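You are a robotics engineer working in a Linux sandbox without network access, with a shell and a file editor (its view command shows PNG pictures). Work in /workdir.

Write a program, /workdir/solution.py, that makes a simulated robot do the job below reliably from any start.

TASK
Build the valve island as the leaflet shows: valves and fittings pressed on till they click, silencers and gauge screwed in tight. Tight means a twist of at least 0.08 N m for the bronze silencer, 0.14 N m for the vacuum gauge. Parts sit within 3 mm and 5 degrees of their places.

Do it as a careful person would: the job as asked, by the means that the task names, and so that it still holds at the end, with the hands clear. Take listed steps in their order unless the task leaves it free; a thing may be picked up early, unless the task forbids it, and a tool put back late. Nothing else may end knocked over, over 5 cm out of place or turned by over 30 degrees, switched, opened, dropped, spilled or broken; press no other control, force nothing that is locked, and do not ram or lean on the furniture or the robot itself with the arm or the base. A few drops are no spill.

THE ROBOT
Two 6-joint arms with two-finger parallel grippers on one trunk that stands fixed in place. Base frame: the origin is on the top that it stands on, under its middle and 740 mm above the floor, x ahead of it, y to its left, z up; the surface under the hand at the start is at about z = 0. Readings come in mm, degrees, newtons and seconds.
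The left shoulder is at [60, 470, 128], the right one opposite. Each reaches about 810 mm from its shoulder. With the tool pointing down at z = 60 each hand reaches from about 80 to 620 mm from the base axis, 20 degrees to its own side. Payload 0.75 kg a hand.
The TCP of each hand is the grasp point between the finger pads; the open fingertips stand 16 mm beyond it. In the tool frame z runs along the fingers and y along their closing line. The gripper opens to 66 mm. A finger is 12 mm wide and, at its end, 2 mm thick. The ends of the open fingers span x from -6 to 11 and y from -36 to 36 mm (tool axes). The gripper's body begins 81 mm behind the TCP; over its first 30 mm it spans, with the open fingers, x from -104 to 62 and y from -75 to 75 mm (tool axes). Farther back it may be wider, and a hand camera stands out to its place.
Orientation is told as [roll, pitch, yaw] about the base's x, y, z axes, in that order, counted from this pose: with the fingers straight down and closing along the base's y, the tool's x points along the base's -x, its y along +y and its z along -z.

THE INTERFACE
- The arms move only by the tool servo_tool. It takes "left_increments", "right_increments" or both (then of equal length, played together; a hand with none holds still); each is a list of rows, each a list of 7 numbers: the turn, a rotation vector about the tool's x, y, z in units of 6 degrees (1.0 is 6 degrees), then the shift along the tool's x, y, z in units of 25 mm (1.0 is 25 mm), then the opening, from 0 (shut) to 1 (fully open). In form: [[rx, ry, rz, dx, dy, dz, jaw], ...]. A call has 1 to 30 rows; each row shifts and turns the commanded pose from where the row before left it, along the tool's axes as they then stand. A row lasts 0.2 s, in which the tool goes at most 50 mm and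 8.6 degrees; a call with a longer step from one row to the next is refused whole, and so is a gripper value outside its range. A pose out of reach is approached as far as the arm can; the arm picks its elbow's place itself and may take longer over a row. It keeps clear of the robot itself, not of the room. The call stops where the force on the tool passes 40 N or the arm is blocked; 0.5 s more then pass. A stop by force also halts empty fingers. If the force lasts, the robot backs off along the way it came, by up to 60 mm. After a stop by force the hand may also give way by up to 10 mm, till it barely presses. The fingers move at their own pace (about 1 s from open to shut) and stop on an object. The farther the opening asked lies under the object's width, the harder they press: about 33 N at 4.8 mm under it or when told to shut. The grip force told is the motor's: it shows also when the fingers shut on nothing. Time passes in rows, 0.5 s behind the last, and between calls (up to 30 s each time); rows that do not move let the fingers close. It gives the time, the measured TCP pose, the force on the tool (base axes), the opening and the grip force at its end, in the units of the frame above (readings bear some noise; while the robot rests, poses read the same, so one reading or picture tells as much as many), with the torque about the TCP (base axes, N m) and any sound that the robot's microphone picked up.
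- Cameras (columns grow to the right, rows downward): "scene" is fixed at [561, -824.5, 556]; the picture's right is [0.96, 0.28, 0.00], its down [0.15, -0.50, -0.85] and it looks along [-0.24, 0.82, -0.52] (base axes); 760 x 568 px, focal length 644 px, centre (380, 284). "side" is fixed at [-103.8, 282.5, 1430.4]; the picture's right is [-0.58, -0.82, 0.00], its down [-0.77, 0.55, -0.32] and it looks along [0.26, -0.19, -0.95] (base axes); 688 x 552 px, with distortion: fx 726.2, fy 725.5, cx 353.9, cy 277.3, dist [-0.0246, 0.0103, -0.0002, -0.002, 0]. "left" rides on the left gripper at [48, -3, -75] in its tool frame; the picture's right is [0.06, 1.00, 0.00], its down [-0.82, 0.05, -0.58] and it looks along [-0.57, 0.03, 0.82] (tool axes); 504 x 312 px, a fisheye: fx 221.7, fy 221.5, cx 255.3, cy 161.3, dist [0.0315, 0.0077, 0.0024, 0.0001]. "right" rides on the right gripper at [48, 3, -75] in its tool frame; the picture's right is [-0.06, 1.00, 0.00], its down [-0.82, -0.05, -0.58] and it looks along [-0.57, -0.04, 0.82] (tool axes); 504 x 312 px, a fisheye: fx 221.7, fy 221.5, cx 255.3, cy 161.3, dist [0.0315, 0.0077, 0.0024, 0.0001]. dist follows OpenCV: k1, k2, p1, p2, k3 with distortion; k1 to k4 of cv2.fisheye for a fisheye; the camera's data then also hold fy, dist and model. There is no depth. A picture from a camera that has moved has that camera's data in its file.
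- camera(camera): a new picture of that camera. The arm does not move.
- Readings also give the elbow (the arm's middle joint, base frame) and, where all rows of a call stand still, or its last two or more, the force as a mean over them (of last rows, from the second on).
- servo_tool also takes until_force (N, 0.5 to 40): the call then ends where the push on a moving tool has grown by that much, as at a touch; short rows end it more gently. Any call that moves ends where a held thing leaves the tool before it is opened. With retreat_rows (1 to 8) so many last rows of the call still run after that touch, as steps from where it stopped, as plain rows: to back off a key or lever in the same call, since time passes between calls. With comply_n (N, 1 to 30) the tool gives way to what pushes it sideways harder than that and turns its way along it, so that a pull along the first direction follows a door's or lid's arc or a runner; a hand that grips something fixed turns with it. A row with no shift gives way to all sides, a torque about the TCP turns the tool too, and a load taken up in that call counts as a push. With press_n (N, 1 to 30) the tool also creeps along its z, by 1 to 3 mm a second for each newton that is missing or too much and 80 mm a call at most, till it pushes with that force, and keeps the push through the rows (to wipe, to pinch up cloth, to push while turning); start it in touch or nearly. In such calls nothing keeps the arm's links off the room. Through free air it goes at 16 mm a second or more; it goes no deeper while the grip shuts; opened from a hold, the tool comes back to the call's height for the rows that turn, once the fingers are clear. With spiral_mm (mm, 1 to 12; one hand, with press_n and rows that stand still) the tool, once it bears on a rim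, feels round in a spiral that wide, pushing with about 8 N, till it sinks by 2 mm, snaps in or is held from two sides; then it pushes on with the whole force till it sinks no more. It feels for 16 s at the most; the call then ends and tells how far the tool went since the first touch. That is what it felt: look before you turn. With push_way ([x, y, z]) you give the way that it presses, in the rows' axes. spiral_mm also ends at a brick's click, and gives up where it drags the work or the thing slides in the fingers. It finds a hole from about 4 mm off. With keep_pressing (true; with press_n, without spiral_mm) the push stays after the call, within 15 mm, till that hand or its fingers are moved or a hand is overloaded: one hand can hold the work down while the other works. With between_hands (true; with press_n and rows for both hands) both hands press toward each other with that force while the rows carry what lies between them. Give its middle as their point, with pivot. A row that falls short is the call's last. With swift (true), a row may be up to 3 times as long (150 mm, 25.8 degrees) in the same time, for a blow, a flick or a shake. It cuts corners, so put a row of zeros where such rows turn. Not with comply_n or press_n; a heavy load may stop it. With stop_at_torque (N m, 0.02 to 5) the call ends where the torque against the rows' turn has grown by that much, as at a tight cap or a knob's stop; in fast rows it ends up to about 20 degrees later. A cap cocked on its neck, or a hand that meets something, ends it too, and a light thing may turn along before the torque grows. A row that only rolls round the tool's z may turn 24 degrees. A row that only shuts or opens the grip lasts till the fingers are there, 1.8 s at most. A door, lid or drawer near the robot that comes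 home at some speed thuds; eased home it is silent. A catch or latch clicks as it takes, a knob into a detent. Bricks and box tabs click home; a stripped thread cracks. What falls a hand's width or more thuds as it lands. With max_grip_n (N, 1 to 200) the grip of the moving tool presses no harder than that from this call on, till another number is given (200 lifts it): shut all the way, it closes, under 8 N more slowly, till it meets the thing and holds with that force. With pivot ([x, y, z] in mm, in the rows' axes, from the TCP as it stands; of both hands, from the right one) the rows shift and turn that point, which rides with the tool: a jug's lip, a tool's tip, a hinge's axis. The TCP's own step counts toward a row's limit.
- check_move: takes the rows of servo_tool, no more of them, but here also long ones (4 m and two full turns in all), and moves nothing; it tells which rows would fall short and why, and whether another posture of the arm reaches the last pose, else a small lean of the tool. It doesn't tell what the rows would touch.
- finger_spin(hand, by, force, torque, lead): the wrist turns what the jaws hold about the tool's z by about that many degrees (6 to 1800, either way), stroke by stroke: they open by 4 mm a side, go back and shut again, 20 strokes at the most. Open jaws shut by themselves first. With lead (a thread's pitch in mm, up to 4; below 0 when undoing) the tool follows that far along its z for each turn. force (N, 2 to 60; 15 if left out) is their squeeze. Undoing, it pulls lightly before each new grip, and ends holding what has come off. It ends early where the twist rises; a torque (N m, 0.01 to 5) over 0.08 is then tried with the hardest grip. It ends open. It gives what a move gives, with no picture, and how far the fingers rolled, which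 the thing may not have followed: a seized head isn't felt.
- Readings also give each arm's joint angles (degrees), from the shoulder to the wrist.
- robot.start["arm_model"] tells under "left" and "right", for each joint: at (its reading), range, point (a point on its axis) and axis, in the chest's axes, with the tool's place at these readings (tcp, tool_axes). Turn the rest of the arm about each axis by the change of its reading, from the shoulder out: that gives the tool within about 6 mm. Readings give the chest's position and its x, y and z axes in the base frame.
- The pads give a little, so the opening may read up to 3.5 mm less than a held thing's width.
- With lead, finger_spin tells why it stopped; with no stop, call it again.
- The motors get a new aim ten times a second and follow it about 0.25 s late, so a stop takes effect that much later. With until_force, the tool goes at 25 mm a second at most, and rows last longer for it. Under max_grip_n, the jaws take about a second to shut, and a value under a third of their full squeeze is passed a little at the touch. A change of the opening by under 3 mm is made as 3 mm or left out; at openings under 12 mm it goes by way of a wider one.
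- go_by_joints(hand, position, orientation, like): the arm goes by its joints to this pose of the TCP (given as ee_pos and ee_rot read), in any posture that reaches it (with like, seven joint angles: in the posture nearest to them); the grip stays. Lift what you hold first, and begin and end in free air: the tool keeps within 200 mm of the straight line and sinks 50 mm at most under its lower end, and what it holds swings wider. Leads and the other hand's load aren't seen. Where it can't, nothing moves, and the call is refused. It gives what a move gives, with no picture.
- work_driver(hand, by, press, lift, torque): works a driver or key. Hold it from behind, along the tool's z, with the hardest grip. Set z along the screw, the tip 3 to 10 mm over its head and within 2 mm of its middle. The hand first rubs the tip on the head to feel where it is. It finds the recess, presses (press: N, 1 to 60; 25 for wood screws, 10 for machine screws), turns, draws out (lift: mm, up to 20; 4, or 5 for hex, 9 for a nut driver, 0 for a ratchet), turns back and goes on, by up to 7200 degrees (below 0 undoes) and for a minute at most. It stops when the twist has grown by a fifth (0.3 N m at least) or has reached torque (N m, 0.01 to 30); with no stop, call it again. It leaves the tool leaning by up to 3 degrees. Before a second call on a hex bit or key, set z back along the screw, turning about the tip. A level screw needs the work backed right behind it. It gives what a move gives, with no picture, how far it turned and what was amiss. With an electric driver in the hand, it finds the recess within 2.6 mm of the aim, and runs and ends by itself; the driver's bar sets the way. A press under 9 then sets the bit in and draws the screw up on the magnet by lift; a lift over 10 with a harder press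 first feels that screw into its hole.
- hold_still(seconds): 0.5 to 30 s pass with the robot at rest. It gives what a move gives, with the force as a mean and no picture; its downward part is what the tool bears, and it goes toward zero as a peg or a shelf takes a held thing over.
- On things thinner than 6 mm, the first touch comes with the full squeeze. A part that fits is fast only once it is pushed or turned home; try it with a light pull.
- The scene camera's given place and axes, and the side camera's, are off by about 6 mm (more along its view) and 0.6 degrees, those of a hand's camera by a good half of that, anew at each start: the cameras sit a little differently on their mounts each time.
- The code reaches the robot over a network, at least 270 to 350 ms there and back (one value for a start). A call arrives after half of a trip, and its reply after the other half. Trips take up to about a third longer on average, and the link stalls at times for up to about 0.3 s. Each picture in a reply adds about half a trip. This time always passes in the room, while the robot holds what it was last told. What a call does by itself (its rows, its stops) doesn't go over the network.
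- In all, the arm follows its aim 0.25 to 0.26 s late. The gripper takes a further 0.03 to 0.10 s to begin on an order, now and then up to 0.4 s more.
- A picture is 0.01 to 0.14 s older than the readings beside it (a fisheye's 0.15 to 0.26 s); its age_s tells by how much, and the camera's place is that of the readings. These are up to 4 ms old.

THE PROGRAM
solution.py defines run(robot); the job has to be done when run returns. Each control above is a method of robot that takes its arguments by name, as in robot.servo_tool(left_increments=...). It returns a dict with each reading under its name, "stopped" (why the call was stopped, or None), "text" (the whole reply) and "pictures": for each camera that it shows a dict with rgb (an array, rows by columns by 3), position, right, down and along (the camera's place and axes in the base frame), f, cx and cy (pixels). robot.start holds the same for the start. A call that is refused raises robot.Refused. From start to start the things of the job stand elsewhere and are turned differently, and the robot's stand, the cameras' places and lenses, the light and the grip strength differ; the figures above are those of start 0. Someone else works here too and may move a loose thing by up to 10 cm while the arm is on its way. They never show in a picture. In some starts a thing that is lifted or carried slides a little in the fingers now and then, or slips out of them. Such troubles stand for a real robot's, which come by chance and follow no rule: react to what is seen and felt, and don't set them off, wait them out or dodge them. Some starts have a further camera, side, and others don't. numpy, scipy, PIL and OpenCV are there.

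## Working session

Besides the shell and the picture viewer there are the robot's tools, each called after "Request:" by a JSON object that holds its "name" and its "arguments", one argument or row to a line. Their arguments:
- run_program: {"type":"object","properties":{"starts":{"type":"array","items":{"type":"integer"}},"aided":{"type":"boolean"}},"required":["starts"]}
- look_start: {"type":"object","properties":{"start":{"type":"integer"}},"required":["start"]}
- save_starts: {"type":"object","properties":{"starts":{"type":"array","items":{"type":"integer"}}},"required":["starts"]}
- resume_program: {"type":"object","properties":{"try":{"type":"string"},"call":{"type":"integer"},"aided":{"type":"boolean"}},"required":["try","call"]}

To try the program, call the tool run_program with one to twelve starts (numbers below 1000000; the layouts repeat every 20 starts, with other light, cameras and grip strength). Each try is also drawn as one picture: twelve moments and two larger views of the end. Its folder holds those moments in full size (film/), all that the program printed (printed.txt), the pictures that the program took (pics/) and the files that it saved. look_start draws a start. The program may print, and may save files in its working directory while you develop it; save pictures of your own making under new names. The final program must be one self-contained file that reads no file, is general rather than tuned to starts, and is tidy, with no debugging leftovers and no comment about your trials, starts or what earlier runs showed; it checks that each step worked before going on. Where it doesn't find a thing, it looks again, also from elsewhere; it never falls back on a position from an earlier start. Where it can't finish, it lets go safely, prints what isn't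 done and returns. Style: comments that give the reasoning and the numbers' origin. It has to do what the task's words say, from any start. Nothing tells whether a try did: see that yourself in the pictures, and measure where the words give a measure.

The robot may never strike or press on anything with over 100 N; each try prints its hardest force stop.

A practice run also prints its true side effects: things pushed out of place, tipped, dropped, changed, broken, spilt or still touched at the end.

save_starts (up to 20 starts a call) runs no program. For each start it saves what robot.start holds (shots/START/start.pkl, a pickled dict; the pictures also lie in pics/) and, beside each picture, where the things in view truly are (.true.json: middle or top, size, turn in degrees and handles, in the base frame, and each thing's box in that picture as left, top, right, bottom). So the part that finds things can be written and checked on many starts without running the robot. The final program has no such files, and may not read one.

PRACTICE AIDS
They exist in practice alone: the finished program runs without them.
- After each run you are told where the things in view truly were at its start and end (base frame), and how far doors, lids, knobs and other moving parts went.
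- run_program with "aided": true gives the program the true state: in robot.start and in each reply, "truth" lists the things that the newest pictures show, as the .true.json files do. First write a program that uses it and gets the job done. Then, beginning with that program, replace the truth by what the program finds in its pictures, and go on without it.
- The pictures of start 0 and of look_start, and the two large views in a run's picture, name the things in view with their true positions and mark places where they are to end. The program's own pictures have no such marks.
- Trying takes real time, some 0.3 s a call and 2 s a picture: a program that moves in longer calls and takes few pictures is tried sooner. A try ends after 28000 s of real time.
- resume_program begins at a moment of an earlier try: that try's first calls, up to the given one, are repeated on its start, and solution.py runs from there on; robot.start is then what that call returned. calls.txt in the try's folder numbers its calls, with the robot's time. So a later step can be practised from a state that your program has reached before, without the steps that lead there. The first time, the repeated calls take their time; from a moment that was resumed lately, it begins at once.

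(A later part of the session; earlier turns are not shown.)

```bash
cd /workdir && cat build.sh && wc -l src/* dev/dbg.py && cat src/a_head.py src/b_arm.py
```

```text
#!/bin/bash
# usage: build.sh [dev files...]   (without dev files the lines marked #DBG are left out)
cd /workdir; cat src/*.py > dev/lib.py
if [ $# -gt 0 ]; then cat src/*.py "$@" > solution.py; else cat src/*.py | grep -v '#DBG' > solution.py; fi
python3 -c "import ast;ast.parse(open('solution.py').read())"
    96 src/a_head.py
   251 src/b_arm.py
   185 src/c_model.py
   253 src/d_view.py
   201 src/e_room.py
   152 src/f_find.py
    85 src/g_kind.py
   116 src/h_plan.py
   339 src/i_look.py
   136 src/j_job.py
   227 src/k_main.py
    62 dev/dbg.py
  2103 total
"""Builds the valve island with two arms."""
import re

import cv2
import numpy as np
from scipy.ndimage import maximum_filter
from scipy.optimize import least_squares
from scipy.spatial import ConvexHull
from scipy.spatial.transform import Rotation

cv2.setNumThreads(1)


class Trouble(Exception):
    """A step did not work out; the caller looks again and plans anew."""


# ---------------------------------------------------------------- poses (4 x 4, mm and degrees)

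def shift(x=0.0, y=0.0, z=0.0):
    pose = np.eye(4)
    pose[:3, 3] = x, y, z
    return pose


def _turn(i, j, degrees):
    c, s = np.cos(np.radians(degrees)), np.sin(np.radians(degrees))
    pose = np.eye(4)
    pose[i, i], pose[i, j], pose[j, i], pose[j, j] = c, -s, s, c
    return pose


def rot_x(degrees):
    return _turn(1, 2, degrees)


def rot_y(degrees):
    return _turn(2, 0, degrees)


def rot_z(degrees):
    return _turn(0, 1, degrees)


def make_pose(axes, place):
    pose = np.eye(4)
    pose[:3, :3], pose[:3, 3] = axes, place
    return pose


def inverse(pose):
    return make_pose(pose[:3, :3].T, -pose[:3, :3].T @ pose[:3, 3])


def apply(pose, points):
    return np.asarray(points, float) @ pose[:3, :3].T + pose[:3, 3]


def from_vector(six):
    """Pose from a shift and a rotation vector."""
    return make_pose(Rotation.from_rotvec(six[3:], degrees=True).as_matrix(), six[:3])


def to_vector(pose):
    return np.r_[pose[:3, 3], Rotation.from_matrix(pose[:3, :3]).as_rotvec(degrees=True)]


def turned(pose, degrees):
    """The pose turned on the spot, about the vertical."""
    return make_pose(rot_z(degrees)[:3, :3] @ pose[:3, :3], pose[:3, 3])


def raised(poses, heights, way=(0, 0, 1)):
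    poses = np.array(poses)
    poses[..., :3, 3] += np.asarray(heights, float)[..., None] * way
    return poses


def between(a, b, share):
    return a @ from_vector(to_vector(inverse(a) @ b) * share)


def wrap(degrees):
    return (degrees + 180) % 360 - 180


def heading(vector):
    return np.degrees(np.arctan2(vector[1], vector[0]))


def unit(vector):
    return vector / (np.linalg.norm(vector, axis=-1, keepdims=True) + 1e-12)


UP = np.array([0.0, 0.0, 1.0])
FINGERS_DOWN = rot_y(180)       # the tool's pose that the readings' angles are counted from


# ---------------------------------------------------------------- the arms

# Link lengths and joint ranges as robot.start["arm_model"] gives them. Its third joint is fixed and left out.
UPPER_ARM = np.array([59.55, 0.0, 300.0])
FOREARM, WRIST_TO_TCP = 300.0, 199.7
JOINT_LOW = np.array([-175.0, -104, 2, -175, -105, -175])
JOINT_HIGH = np.array([175.0, 70, 178, 175, 126, 175])
SIGN = {"left": -1, "right": 1}         # the left arm counts its waist and its two rolls the other way round
FULL_GAP = 66.0
FINGERTIP = np.array([3.4, 0.0, 15.3])      # in the tool's frame: the tips lie a little to the camera's side of the TCP


def shoulder_of(side):
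    return np.array([60.0, -470.0 * SIGN[side], 128.0])


def links(side, q):
    """The frames of the upper arm (at the shoulder), the forearm (at the elbow), the wrist and the tool."""
    s = SIGN[side]
    upper = shift(*shoulder_of(side)) @ rot_z(s * q[0]) @ rot_y(q[1])
    fore = upper @ shift(*UPPER_ARM) @ rot_y(q[2])
    wrist = fore @ shift(z=FOREARM) @ rot_z(s * q[3])
    return upper, fore, wrist, wrist @ rot_y(q[4]) @ rot_z(s * q[5]) @ shift(z=WRIST_TO_TCP)


def forward(side, q):
    return links(side, q)[3]


def jacobian(side, q):
    """Columns: the TCP's shift (mm) and the tool's turn (degrees) for a degree of each joint."""
    upper, fore, wrist, tool = links(side, q)
    s = SIGN[side]
    axes = np.array([[0, 0, s], upper[:3, 1], fore[:3, 1], s * wrist[:3, 2], wrist[:3, 1], s * tool[:3, 2]])
    points = np.array([f[:3, 3] for f in (upper, upper, fore, wrist, wrist, wrist)])
    return np.vstack([np.radians(np.cross(axes, tool[:3, 3] - points)).T, axes.T])


def backward(side, tools):
    """Joint angles (elbow up, wrist not flipped) for one tool pose or a stack of them; NaN where out of reach."""
    s = SIGN[side]
    wrist = tools[..., :3, 3] - WRIST_TO_TCP * tools[..., :3, 2] - shoulder_of(side)
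    waist = np.arctan2(wrist[..., 1], wrist[..., 0])
    upper, crook = np.linalg.norm(UPPER_ARM), np.arctan2(UPPER_ARM[0], UPPER_ARM[2])
    cos_bend = ((wrist ** 2).sum(-1) - upper ** 2 - FOREARM ** 2) / (2 * upper * FOREARM)
    bend = np.arccos(np.where(np.abs(cos_bend) < 1, cos_bend, np.nan))
    lean = (np.arctan2(np.hypot(wrist[..., 0], wrist[..., 1]), wrist[..., 2])
            - np.arctan2(FOREARM * np.sin(bend), upper + FOREARM * cos_bend))
    cw, sw, cp, sp = np.cos(waist), np.sin(waist), np.cos(lean + bend), np.sin(lean + bend)
    fore = np.stack([np.stack(row, -1) for row in
                     ((cw * cp, sw * cp, -sp), (-sw, cw, 0 * cw), (cw * sp, sw * sp, cp))], -2)
    m = fore @ tools[..., :3, :3]
    return np.degrees(np.stack([s * waist, lean - crook, bend + crook, s * np.arctan2(m[..., 1, 2], m[..., 0, 2]),
                                np.arccos(np.clip(m[..., 2, 2], -1, 1)),
                                s * np.arctan2(m[..., 2, 1], -m[..., 2, 0])], -1))


class Arm:
    """One arm. It keeps three things apart: the command, the motors' readings and the true joint angles.

    The true angles are the readings plus six offsets, which calibrate() finds. The readings trail the command by
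    the sag and the friction of each joint; moves add that trail to the command beforehand.
    """

    def __init__(self, robot, side):
        self.robot, self.side = robot, side
        self.offset = np.zeros(6)
        self.heard = set()                      # the sounds during its calls
        self.failures = []                      # tool poses at which a grip has failed
        self.take(robot.start)
        self.jaw = min(1.0, (self.gap + 0.5) / FULL_GAP)
        self.command = self.q.copy()
        self.way = np.zeros(6)                  # the way each joint went last
        picture = robot.start["pictures"][side]
        axes = Rotation.from_matrix(np.array([picture["right"], picture["down"], picture["along"]]).T).as_matrix()
        self.told_mount = inverse(self.tool) @ make_pose(axes, picture["position"])
        self.mount = self.finger_mount = self.told_mount        # the camera in the tool's frame

    def take(self, reply):
        """Notes a reply's readings. The joint angles come rounded to 0.1 degrees, so the pose refines them."""
        self.reply = reply
        rough = np.delete(reply[self.side + "_joint angles"], 2)
        turn = Rotation.from_euler("xyz", reply[self.side + "_ee_rot"], degrees=True).as_matrix()
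        tool = forward(self.side, rough)
        miss = np.r_[reply[self.side + "_ee_pos"] - tool[:3, 3],
                     Rotation.from_matrix(turn @ FINGERS_DOWN[:3, :3] @ tool[:3, :3].T).as_rotvec(degrees=True)]
        weight = np.array([1, 1, 1, 3, 3, 3.0])
        rows = np.vstack([jacobian(self.side, rough) * weight[:, None], 3 * np.eye(6)])
        self.q = rough + np.linalg.lstsq(rows, np.r_[miss * weight, np.zeros(6)], rcond=None)[0]
        self.gap = reply[self.side + "_finger_gap"]
        self.force = np.array(reply[self.side + "_contact_force"])  #DBG
        self.heard |= set(re.findall(r"\w+", str(reply.get("heard") or "")))

    @property
    def tool(self):
        return forward(self.side, self.q + self.offset)

    def joints_for(self, tools):
        return backward(self.side, tools) - self.offset

    def trail(self, q, way):
        """Reading minus command for joints that come to rest after going the given ways (+1, -1).

        The numbers are a fit to a hundred free moves. Only the shoulder's depend on the posture, by the torque
        (N m) with which the arm's weight loads it.
        """
        upper, fore, wrist, tool = links(self.side, q)
        out = unit(np.cross(upper[:3, 1], [0, 0, 1.0]))
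        elbow, hand, tcp = ((f[:3, 3] - upper[:3, 3]) @ out / 1000 for f in (fore, wrist, tool))
        load = 9.81 * (0.78 * elbow + 0.92 * hand + 0.36 * tcp)
        rising = np.array([-0.17, -0.25 + 0.07 * load, -0.2, -0.25, -0.25, -0.28])
        falling = np.array([0.17, 0.8 + 0.215 * load, 1.05, 0.25, 0.35, 0.28])
        return np.where(way > 0, rising, np.where(way < 0, falling, (rising + falling) / 2))

    def call(self, control, **arguments):
        self.take(getattr(self.robot, control)(**arguments))
        return self.reply

    def play(self, commands, rest=0, **options):
        """Sends joint commands as rows, one or more to each, and tells whether all of them were carried out."""
        rows, q = [], self.command
        for goal in commands:
            parts = 1
            while True:
                tools = [forward(self.side, q + (goal - q) * i / parts) for i in range(parts + 1)]
                steps = np.array([to_vector(inverse(a) @ b) for a, b in zip(tools, tools[1:])])
                # A row may go 50 mm and 8.6 degrees.
                if np.linalg.norm(steps[:, :3], axis=1).max() < 48 and np.linalg.norm(steps[:, 3:], axis=1).max() < 8.4:
                    break
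                parts += 1
            rows += [[*(step[3:] / 6), *(step[:3] / 25), self.jaw] for step in steps]
            q = goal
        rows += [[0, 0, 0, 0, 0, 0, self.jaw]] * rest
        self.command = q
        for first in range(0, len(rows), 30):
            chunk = [[float(v) for v in row] for row in rows[first:first + 30]]
            reply = self.call("servo_tool", **{self.side + "_increments": chunk}, **options)
            if reply["stopped"] or "out of reach" in reply["text"]:
                print("   STOP", [l for l in reply["text"].split("\n") if not l.startswith(("left", "right", "chest"))])  #DBG
                self.lose_track()
                return False
        return True

    def lose_track(self):
        """After a stop the robot has set the command anew, near to where the arm stands."""
        self.command, self.way = self.q.copy(), np.zeros(6)

    def follow(self, path, rest=0, **options):
        """Takes the readings along a path of joint angles, a row to each."""
        commands, q, way = [], self.q, self.way.copy()
        held = self.q - self.command
        for goal in path:
            going = np.abs(goal - q) > 0.02
            turning_back = going & (np.sign(goal - q) != way)
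            way = np.where(going, np.sign(goal - q), way)
            held = np.where(going, self.trail(goal, way), held)
            if not commands and turning_back.any() and len(path) > 1:
                commands.append(q - held)       # takes up the friction first, so that all joints set off together
            commands.append(goal - held)
            q = goal
        start, done = self.q, self.play(commands, rest, **options)
        if done:
            self.way = way
        return done

    def glide(self, tool, step=6.0, **options):
        """Takes the tool to a pose in a straight line, by step mm a row."""
        start = self.tool
        gap = to_vector(inverse(start) @ tool)
        count = int(np.ceil(max(np.linalg.norm(gap[:3]) / step, np.linalg.norm(gap[3:]) / min(step, 6.0), 1)))
        path = self.joints_for(np.array([between(start, tool, (i + 1) / count) for i in range(count)]))
        if not np.isfinite(path).all() or np.abs(np.diff(np.vstack([self.q, path]), axis=0)).max() > 40:
            raise Trouble("a straight move is out of reach")
        return self.follow(path, **options)

    def swing(self, goals, **options):
        """Goes through the given joint angles, straight in joint space, at up to 40 mm and 7.5 degrees a row."""
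        path, q = [], self.q
        for goal in goals:
            tools = [forward(self.side, q + (goal - q) * i / 8) for i in range(9)]
            steps = np.array([to_vector(inverse(a) @ b) for a, b in zip(tools, tools[1:])])
            count = int(np.ceil(8 * max(np.linalg.norm(steps[:, :3], axis=1).max() / 40,
                                        np.linalg.norm(steps[:, 3:], axis=1).max() / 7.5, 0.1)))
            path += [q + (goal - q) * (i + 1) / count for i in range(count)]
            q = goal
        return self.follow(path, **options)

    def nudge(self, step, force=0.0, rest=0):
        """Shifts the command by step (mm, base frame) at 3 mm a row, and has it push down with force newtons more.

        The joints are springs. Just lowering the command would push sideways too, so each joint is wound up by the
        torque that the push needs of it. Their stiffness (N m a radian) was measured against the bench.
        """
        slopes = jacobian(self.side, self.q + self.offset)
        turn = np.linalg.solve(slopes, np.r_[step, 0, 0, 0])
        self.way = np.where(np.abs(turn) > 0.02, np.sign(turn), self.way)
        turn += np.degrees(-force * np.degrees(slopes[2]) / 1000 / [230, 230, 230, 120, 120, 120])
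        rows = int(max(np.linalg.norm(step) / 3, abs(force) / 4)) + 1
        return self.play([self.command + turn * (i + 1) / rows for i in range(rows)], rest)

    def funnel(self, tool, way, point=FINGERTIP, length=12.0):
        """Brings a point of the tool exactly to its place, coming along way from about length mm off.

        A joint that turns back must first cross its friction, which makes corrections on the spot futile. So the hand
        comes in by ever smaller steps, each aimed anew, on a slant that keeps the waist turning one way.
        """
        goal = apply(tool, point)
        across = unit(np.cross([0, 0, 1.0], goal - shoulder_of(self.side))) * SIGN[self.side] * (self.way[0] or 1)
        slant = -way * length - across * length / 4
        tools = np.array([shift(*slant * share) @ tool for share in (1.4, 1.4, 1.2, 1.0)])
        if not np.isfinite(self.joints_for(tools)).all() or not self.follow(self.joints_for(tools)):
            raise Trouble("the arm can't come near")
        for share in (0.65, 0.35, 0.15, 0.0):
            if not self.nudge(goal + slant * share - apply(self.tool, point)):
                raise Trouble("the arm was stopped")
        print("      funnel", apply(self.tool, point) - goal, to_vector(inverse(tool) @ self.tool)[3:])  #DBG
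        return apply(self.tool, point) - goal

    def relax(self):
        """Brings the command back to where the arm stands, so that it presses on nothing."""
        self.play([self.q - self.trail(self.q, np.zeros(6))])
        self.way = np.zeros(6)

    def roll(self, degrees):
        """Rolls the tool about its z, by up to 24 degrees a row. Returns the motor's twist at the end, in N m."""
        count = int(np.ceil(abs(degrees) / 23))
        reply = self.call("servo_tool", **{self.side + "_increments": [[0, 0, float(degrees) / count / 6, 0, 0, 0, self.jaw]] * count})
        self.command = self.command + [0, 0, 0, 0, 0, degrees * SIGN[self.side]]
        if reply["stopped"] or "out of reach" in reply["text"]:
            self.lose_track()
            raise Trouble("the wrist was stopped")
        return float(-self.tool[:3, 2] @ reply[self.side + "_torque"])

    def set_gap(self, gap, rows=1, **options):
        self.jaw = float(np.clip(gap / FULL_GAP, 0, 1))
        self.play([], rows, **options)

    def resync(self):
        """Sets the command to a known pose without moving the arm much; contact calls leave it unknown."""
        goal = self.q - self.trail(self.q, 0.5 * self.way)
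        tool = forward(self.side, goal)
        angles = Rotation.from_matrix((tool @ FINGERS_DOWN)[:3, :3]).as_euler("xyz", degrees=True)
        self.call("go_by_joints", hand=self.side, position=tool[:3, 3].tolist(), orientation=angles.tolist(),
                  like=np.insert(goal, 2, 0).tolist())
        self.command = goal

    def look(self):
        picture = self.robot.camera(camera=self.side)["pictures"][self.side]
        return View(picture, self)
```

```bash
cd /workdir && cat src/j_job.py src/k_main.py
```

```text
# ---------------------------------------------------------------- handling the parts

class Hands(Lookout):
    """Takes parts up and puts them down. move is the move whose part is in a hand, if any."""

    def __init__(self, robot):
        super().__init__(robot)
        self.move = None

    def spots(self, part):
        """Free places on the bench: one that both arms reach well."""
        return self.room(without=part).free_spots([(240, 0)])

    def holds(self, move):
        """Whether the fingers stand at the part's width. Their pads give by up to 3.5 mm."""
        return -4.5 < move.arm.gap - move.width < 2.5

    def look_in_hand(self, move):
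        """Measures how the part sits in the hand. It can slide and swivel there, but hardly move across the fingers."""
        if not self.holds(move):
            raise Trouble("a %s has slipped out of the fingers" % move.part.kind.name)
        view, about = move.arm.look(), inverse(move.held) @ shift(*FINGERTIP)
        pose, merit = track(move.part.kind, view.tool @ move.held, [view], (1.5, 0.4, 1.5, 1.5, 5, 1.5), about)
        print("    in hand", round(merit, 2), to_vector(inverse(view.tool @ move.held @ about) @ pose @ about), move.arm.gap)  #DBG
        if merit < 0.35:
            raise Trouble("a %s is not made out in the hand" % move.part.kind.name)
        move.held = inverse(view.tool) @ pose
        return view

    def withdraw(self, arm, load=None, room=None):
        """Takes a hand straight up till it is free."""
        tool = arm.tool
        arm.glide(raised(tool, hover_height(room or self.room(), tool, arm.gap, load)[0], way_out(tool)), rest=1)

    def pick(self, move):
        part, arm, kind, room = move.part, move.arm, move.part.kind, self.room()
        tool = part.pose @ inverse(move.held)
        way = way_out(tool)
        self.take_turn(arm, room)
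        room.travel(arm, arm.joints_for(raised(tool, hover_height(room, tool, move.gap)[0] + 5, way)), move.gap)

        # Someone may have moved the part meanwhile.
        view, about, blockers = arm.look(), shift(*kind.middle), self.blockers(part.middle, part)
        pose, merit = refine(kind, part.pose, [view], (1, 1, 1, 2, 2, 2), about, blockers)
        print("    hover", round(merit, 2), round(kind.apart(pose, part.pose), 1))  #DBG
        if merit < 0.4 or kind.apart(pose, part.pose) > 4:
            raise Trouble("a %s is not where it was" % kind.name)
        part.pose = fit_edges(part.views + 2 * [view], kind.shape, pose, (1, 1, 1, 2, 2, 2), (3, 2), about, blockers)[0]
        tool, part.views = part.pose @ inverse(move.held), []

        arm.failures.append(tool)       # till the part is seen in the hand
        arm.funnel(raised(tool, max(4, -room.spare(tool, move.gap, (6, 1, 6, 3))[0]), way), -way)
        arm.nudge(apply(tool, FINGERTIP) - apply(arm.tool, FINGERTIP) + 0.3 * way)
        short = (apply(arm.tool, FINGERTIP) - apply(tool, FINGERTIP)) @ way
        print("    down", apply(arm.tool, FINGERTIP) - apply(tool, FINGERTIP), arm.force)  #DBG
        if short > 4:
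            raise Trouble("the fingers met something beside a %s" % kind.name)
        if short > 1:
            arm.nudge(-way * short)
        arm.set_gap(0, rows=3, max_grip_n=kind.squeeze)
        print("    shut", arm.gap, move.width, apply(arm.tool, FINGERTIP) - apply(tool, FINGERTIP))  #DBG
        if not self.holds(move):
            arm.set_gap(max(move.gap, arm.gap + 4), rows=2)
            raise Trouble("the fingers missed a %s" % kind.name)
        self.move = move
        self.withdraw(arm, move.load, self.room(without=part))
        self.look_in_hand(move)
        arm.failures.pop()

    def carry(self, move, least):
        """Carries the held part to hover at least so high over its goal, and looks at it there."""
        room, tool = self.room(without=move.part), move.goal @ inverse(move.held)
        height = hover_height(room, tool, move.width, move.load, least)[0]
        room.travel(move.arm, move.arm.joints_for(raised(tool, height)), load=move.load)
        return self.look_in_hand(move)

    def let_go(self, move):
        move.part.pose = move.arm.tool @ move.held
        move.arm.set_gap(move.gap, rows=2)
        self.move = None
        self.withdraw(move.arm)

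    def set_down(self, move, goals=()):
        """Lays the held part on the bench: at one of the goals, or else in any way that the grip allows."""
        arm, part, room = move.arm, move.part, self.room(without=move.part)
        move.to_seat, spots = False, self.spots(part)
        if not (len(goals) and move.aim(goals, room)) and not move.aim(resting_poses(part.kind, spots), room):
            move.goal = shift(*spots[0] - apply(arm.tool, FINGERTIP) + [0, 0, 20]) @ arm.tool @ move.held
        self.carry(move, 20)
        tool = aligned(part.kind, arm.tool, move.held, move.goal)
        tool = raised(tool, max(-apply(tool, move.load)[:, 2].min(), 1.5 - apply(tool, np.vstack(both_fingers(FINGER[0], move.gap)))[:, 2].min()))
        arm.glide(raised(tool, 7))
        arm.nudge(raised(tool, -0.5)[:3, 3] - arm.tool[:3, 3], rest=1)
        print("    set", apply(arm.tool, move.load)[:, 2].min(), arm.force)  #DBG
        self.let_go(move)

    def insert(self, move):
        """Leads the held part onto its pegs or into its port.

        If it stays on the rim, it is lifted and measured again; later tries feel round the measured place.
        """
        arm, kind = move.arm, move.part.kind
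        seat, entry = inverse(self.block) @ move.goal, kind.travel + 1.5
        for offset in [np.eye(4)] * 2 + [rot_z(angle) @ shift(1.5) @ rot_z(-angle) for angle in (0, 180, 60, 240, 120, 300)]:
            view = self.carry(move, kind.travel + 18)
            goal = self.local_block([view], move.goal[:3, 3], [(kind.shape, view.tool @ move.held)]) @ seat @ offset
            tool = aligned(kind, arm.tool, move.held, goal)
            if not self.room(without=move.part).clear(raised(tool, kind.drop), move.width, Room.GRADES[0])[0]:
                raise Trouble("a %s has turned too far in the fingers" % kind.name)
            tip = apply(move.held, [0, 0, -kind.travel * kind.is_round])        # the part's end that goes first
            for _ in range(3):
                if np.linalg.norm(arm.funnel(raised(tool, entry), -UP, tip)[:2]) < 0.7:
                    break
            # A part that meets the rim stays there while the soft arm's command goes on, which makes about 10 N.
            stop = kind.drop or kind.travel - 7
            for _ in range(2):
                height = apply(inverse(goal), (arm.tool @ move.held)[:3, 3])[2]
                if height > stop + 1:
                    arm.nudge(-UP * min(height - stop, 7))
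                print("    insert", apply(inverse(goal), (arm.tool @ move.held)[:3, 3]), arm.force, arm.heard)  #DBG
            if apply(inverse(goal), (arm.tool @ move.held)[:3, 3])[2] < kind.travel - 2.5:
                return goal
            arm.relax()
            arm.glide(raised(arm.tool, 18))
        raise Trouble("a %s does not go in" % kind.name)


def aligned(kind, tool, held, goal):
    """The tool pose nearest to tool that brings a part, held at this pose in the tool's frame, to goal."""
    if kind.is_round:
        pose = tool @ held
        turn = Rotation.align_vectors([goal[:3, 2]], [pose[:3, 2]])[0].as_matrix()
        goal = make_pose(turn @ pose[:3, :3], goal[:3, 3])
    return goal @ inverse(held)


# ---------------------------------------------------------------- the job

class Job(Hands):
    def build(self):
        self.survey()
        self.focus = self.block[:3, 3]      # where the work is going on
        self.note_state()  #DBG
        self.assemble()

    def assemble(self):
        """Fills the seats in the leaflet's order. Each round does the next thing that the seat's state calls for."""
        for kind in KINDS:
            for number in range(len(kind.seats)):
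                troubles = 0
                while not self.is_done(kind, number):
                    try:
                        part = self.on_seat(kind, number)
                        if part is None:
                            self.bring(kind, number)
                        elif not part.fast:
                            self.screw(part) if kind.twist else self.press_from_above(part)
                        else:
                            self.check(part)
                    except Trouble as trouble:
                        print("Trouble: %s." % trouble)
                        troubles += 1
                        if troubles > 10:
                            raise
                        self.recover()
                    self.note_state()  #DBG

    def on_seat(self, kind, number):
        return next((part for part in self.parts if part.kind is kind and part.seat == number), None)

    def is_done(self, kind, number):
        part = self.on_seat(kind, number)
        return part is not None and part.fast and part.checked

    def choose(self, kind, number):
        """The next move toward filling a seat, with the part that is easiest to bring there."""
        def plan(part):
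            return plan_move(self.arms, part, self.block @ kind.seats[number], self.room(without=part), self.spots(part))

        if any(map(self.missing, KINDS[:KINDS.index(kind) + 1])):
            self.review(self.block[:3, 3], 1000)
        loose = [part for part in self.parts if part.kind is kind and part.seat is None]
        moves = {part: plan(part) for part in loose}
        while moves:
            part = min(loose, key=lambda part: moves[part].cost if moves[part] else 1000 + len(part.views))
            if part.views:
                break
            self.focus = part.middle
            self.examine(part)
            moves[part] = plan(part)
            if moves[part]:
                break
        if not moves or not moves[part]:
            raise Trouble("no %s can be gripped" % kind.name)
        return moves[part]

    def bring(self, kind, number):
        """Makes one move: a part goes to the seat, or to a place on the bench from where it can be gripped better."""
        move = self.choose(kind, number)
        part, arm = move.part, move.arm
        a, b = part.pose @ inverse(move.held), move.goal @ inverse(move.held)  #DBG
        print("MOVE", kind.name, number, arm.side, "seat" if move.to_seat else "bench", "cost %.1f" % move.cost, move.width, move.gap, "leans", np.degrees(np.arccos(np.clip([-a[2, 2], -b[2, 2]], -1, 1))).round(), "t", arm.reply["clock"])  #DBG
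        self.focus = part.middle
        self.pick(move)
        self.focus = move.goal[:3, 3]
        if not move.to_seat or not move.aim([self.block @ kind.seats[number]], self.room(without=part)):
            self.set_down(move, [] if move.to_seat else [move.goal])
            return
        goal = self.insert(move)
        arm.heard.clear()
        if kind is SEALS:
            part.fast = True
        elif not kind.twist:
            # The part slides in the fingers at about 28 N; it clicks at about 20.
            part.fast = self.push(arm, 27)
        arm.relax()
        self.let_go(move)
        part.seat, part.checked = number, False
        part.pose = self.block @ kind.seats[number] @ shift(z=0 if part.fast else 3)

    def push(self, arm, most):
        """Pushes straight down, by 3 N more each time, till there is a click or the push is most newtons."""
        for force in range(3, most + 1, 3):
            if "snap" in arm.heard or not arm.nudge(0 * UP, 3, rest=1):
                break
        print("    push", force, arm.force, arm.heard)  #DBG
        return "snap" in arm.heard

    def inspect(self, part):
        """Measures a part on the block, and returns its pose in its seat's frame."""
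        self.focus = part.middle
        views = self.look_at(part.middle, 2)
        seat = self.local_block(views, part.middle) @ part.kind.seats[part.seat]
        part.pose = seat @ inverse(self.block @ part.kind.seats[part.seat]) @ part.pose
        pose, merit = self.measure(part, views)
        print("    inspect", part.kind.name, round(merit, 2), to_vector(inverse(seat) @ pose))  #DBG
        if merit < 0.45:
            self.parts.remove(part)
            raise Trouble("a %s is not on its seat" % part.kind.name)
        part.pose = pose
        return inverse(seat) @ pose

    def check(self, part):
        self.inspect(part)
        part.checked = True

    def press_from_above(self, part):
        """Presses a part home with the shut fingertips."""
        kind, room = part.kind, self.room(without=part)
        self.inspect(part)
        tip = shift(*apply(part.pose, kind.crown))
        tools = tip @ AZIMUTHS @ FINGERS_DOWN @ shift(*-FINGERTIP)
        costs = np.array([rate(arm, tools, 0, room)[0] for arm in self.arms])
        if not np.isfinite(costs.min()):
            raise Trouble("a %s can't be reached from above" % kind.name)
        arm, tool = self.arms[costs.min(1).argmin()], tools[costs.min(0).argmin()]
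        room = self.room()
        self.take_turn(arm, room)
        arm.set_gap(arm.gap, max_grip_n=200)
        room.travel(arm, arm.joints_for(raised(tool, hover_height(room, tool, 0)[0])), 0)
        arm.funnel(raised(tool, 3), -UP)
        arm.heard.clear()
        arm.nudge(-UP * 7)
        part.fast = self.push(arm, 36)
        arm.relax()
        self.withdraw(arm)
        if not part.fast:
            raise Trouble("a %s does not click" % kind.name)

    def screw(self, part):
        """Screws a part in, stroke by stroke, with the tool straight down on its axis."""
        kind, room = part.kind, self.room(without=part)
        self.inspect(part)
        width, rolls = kind.widths[0], np.arange(-160, 161, 10)
        # The fingertips reach 12 mm below the part's top.
        place = shift(*(self.block @ kind.seats[part.seat])[:2, 3], apply(part.pose, kind.crown)[2] - 12)
        options = []
        for arm in self.arms:
            tool = place @ rot_z(heading(place[:3, 3] - shoulder_of(arm.side))) @ FINGERS_DOWN @ shift(z=-FINGERTIP[2])
            tools = np.array([tool @ rot_z(roll) for roll in rolls])
            free = room.allows(arm, arm.joints_for(tools)) & room.clear(tools, width + 8, Room.GRADES[2])
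            options += [(rolls[last] - rolls[first], -distance(place[:3, 3], shoulder_of(arm.side)), arm, tools[first])
                        for first in range(len(rolls)) for last in range(first, len(rolls)) if free[first:last + 1].all()]
        span, _, arm, tool = max(options, key=lambda option: option[:2], default=[0] * 4)
        if span < 60:
            raise Trouble("there is no room to turn a %s" % kind.name)
        room = self.room()
        self.take_turn(arm, room)
        room.travel(arm, arm.joints_for(raised(tool, hover_height(room, tool, width + 8)[0] + 10)), width + 10)
        axis = self.local_block([arm.look()], place[:3, 3]) @ kind.seats[part.seat]
        tool[:2, 3] = axis[:2, 3]
        arm.funnel(raised(tool, 15), -UP, np.zeros(3))
        arm.nudge(tool[:3, 3] - arm.tool[:3, 3])
        print("SCREW", kind.name, arm.side, span, arm.tool[:3, 3] - tool[:3, 3], "t", arm.reply["clock"])  #DBG
        for stroke in range(int(1080 / span) + 4):
            # A light grip is a clutch: it slips before the thread can come to harm.
            arm.set_gap(0, rows=3, max_grip_n=kind.clutch)
            if abs(arm.gap - width + 1) > 3.5:
                break
            gap = arm.gap  #DBG
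            twist = arm.roll(span)
            print("    stroke", gap, arm.gap, twist, arm.tool[:3, 3] - tool[:3, 3], arm.force, arm.heard, end="")  #DBG
            arm.relax()
            arm.set_gap(width + 8)
            friction = -arm.roll(-span)
            print(" back", friction, arm.tool[:3, 3] - tool[:3, 3])  #DBG
            tool = raised(tool, -span / 360 * (twist - friction < 0.08))
            arm.nudge(0.7 * (tool[:3, 3] - arm.tool[:3, 3]))
            if twist - friction > 0.08 or (stroke + 1) * span > 1080:
                arm.set_gap(0, rows=3, max_grip_n=200)
                rolled = 0
                while rolled < 30 and not part.fast:
                    step = 3 if rolled == 0 or twist - friction < 0.4 * kind.twist else 1
                    twist, rolled = arm.roll(step), rolled + step
                    print("      tighten", rolled, twist, arm.heard)  #DBG
                    part.fast = twist - friction > 2 * kind.twist
                arm.relax()
                arm.set_gap(width + 8)
                if part.fast:
                    break
                arm.roll(-rolled)
        arm.set_gap(width + 8)
        self.withdraw(arm)
        if not part.fast:
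            raise Trouble("a %s does not get tight" % kind.name)

    def recover(self):
        """Gets the hands free and empty, and looks at the place where the trouble was."""
        move = self.move
        try:
            for arm in self.arms:
                arm.relax()
            if move and not self.holds(move):
                self.move, self.focus = None, apply(move.arm.tool, FINGERTIP)
                self.parts.remove(move.part)
            elif move:
                self.withdraw(move.arm, move.load, self.room(without=move.part))
                self.set_down(move)
            self.review(self.focus, 150)
        except Trouble as trouble:
            print("Trouble: %s." % trouble)

    def finish(self):
        """Takes both hands clear, and prints what is not done."""
        for arm in self.arms:
            try:
                self.park(arm, self.room())
            except Trouble as trouble:
                print("Trouble: %s." % trouble)
        undone = ["%s %d" % (kind.name, number + 1) for kind in KINDS for number in range(len(kind.seats))
                  if not self.is_done(kind, number)]
        print("Not done: %s." % ", ".join(undone) if undone else "The valve island is built.")


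def run(robot):
    job = Job(robot)
    try:
        job.build()
    except (Trouble, robot.Refused) as trouble:
        print("Giving up: %s." % trouble)
    job.finish()
```

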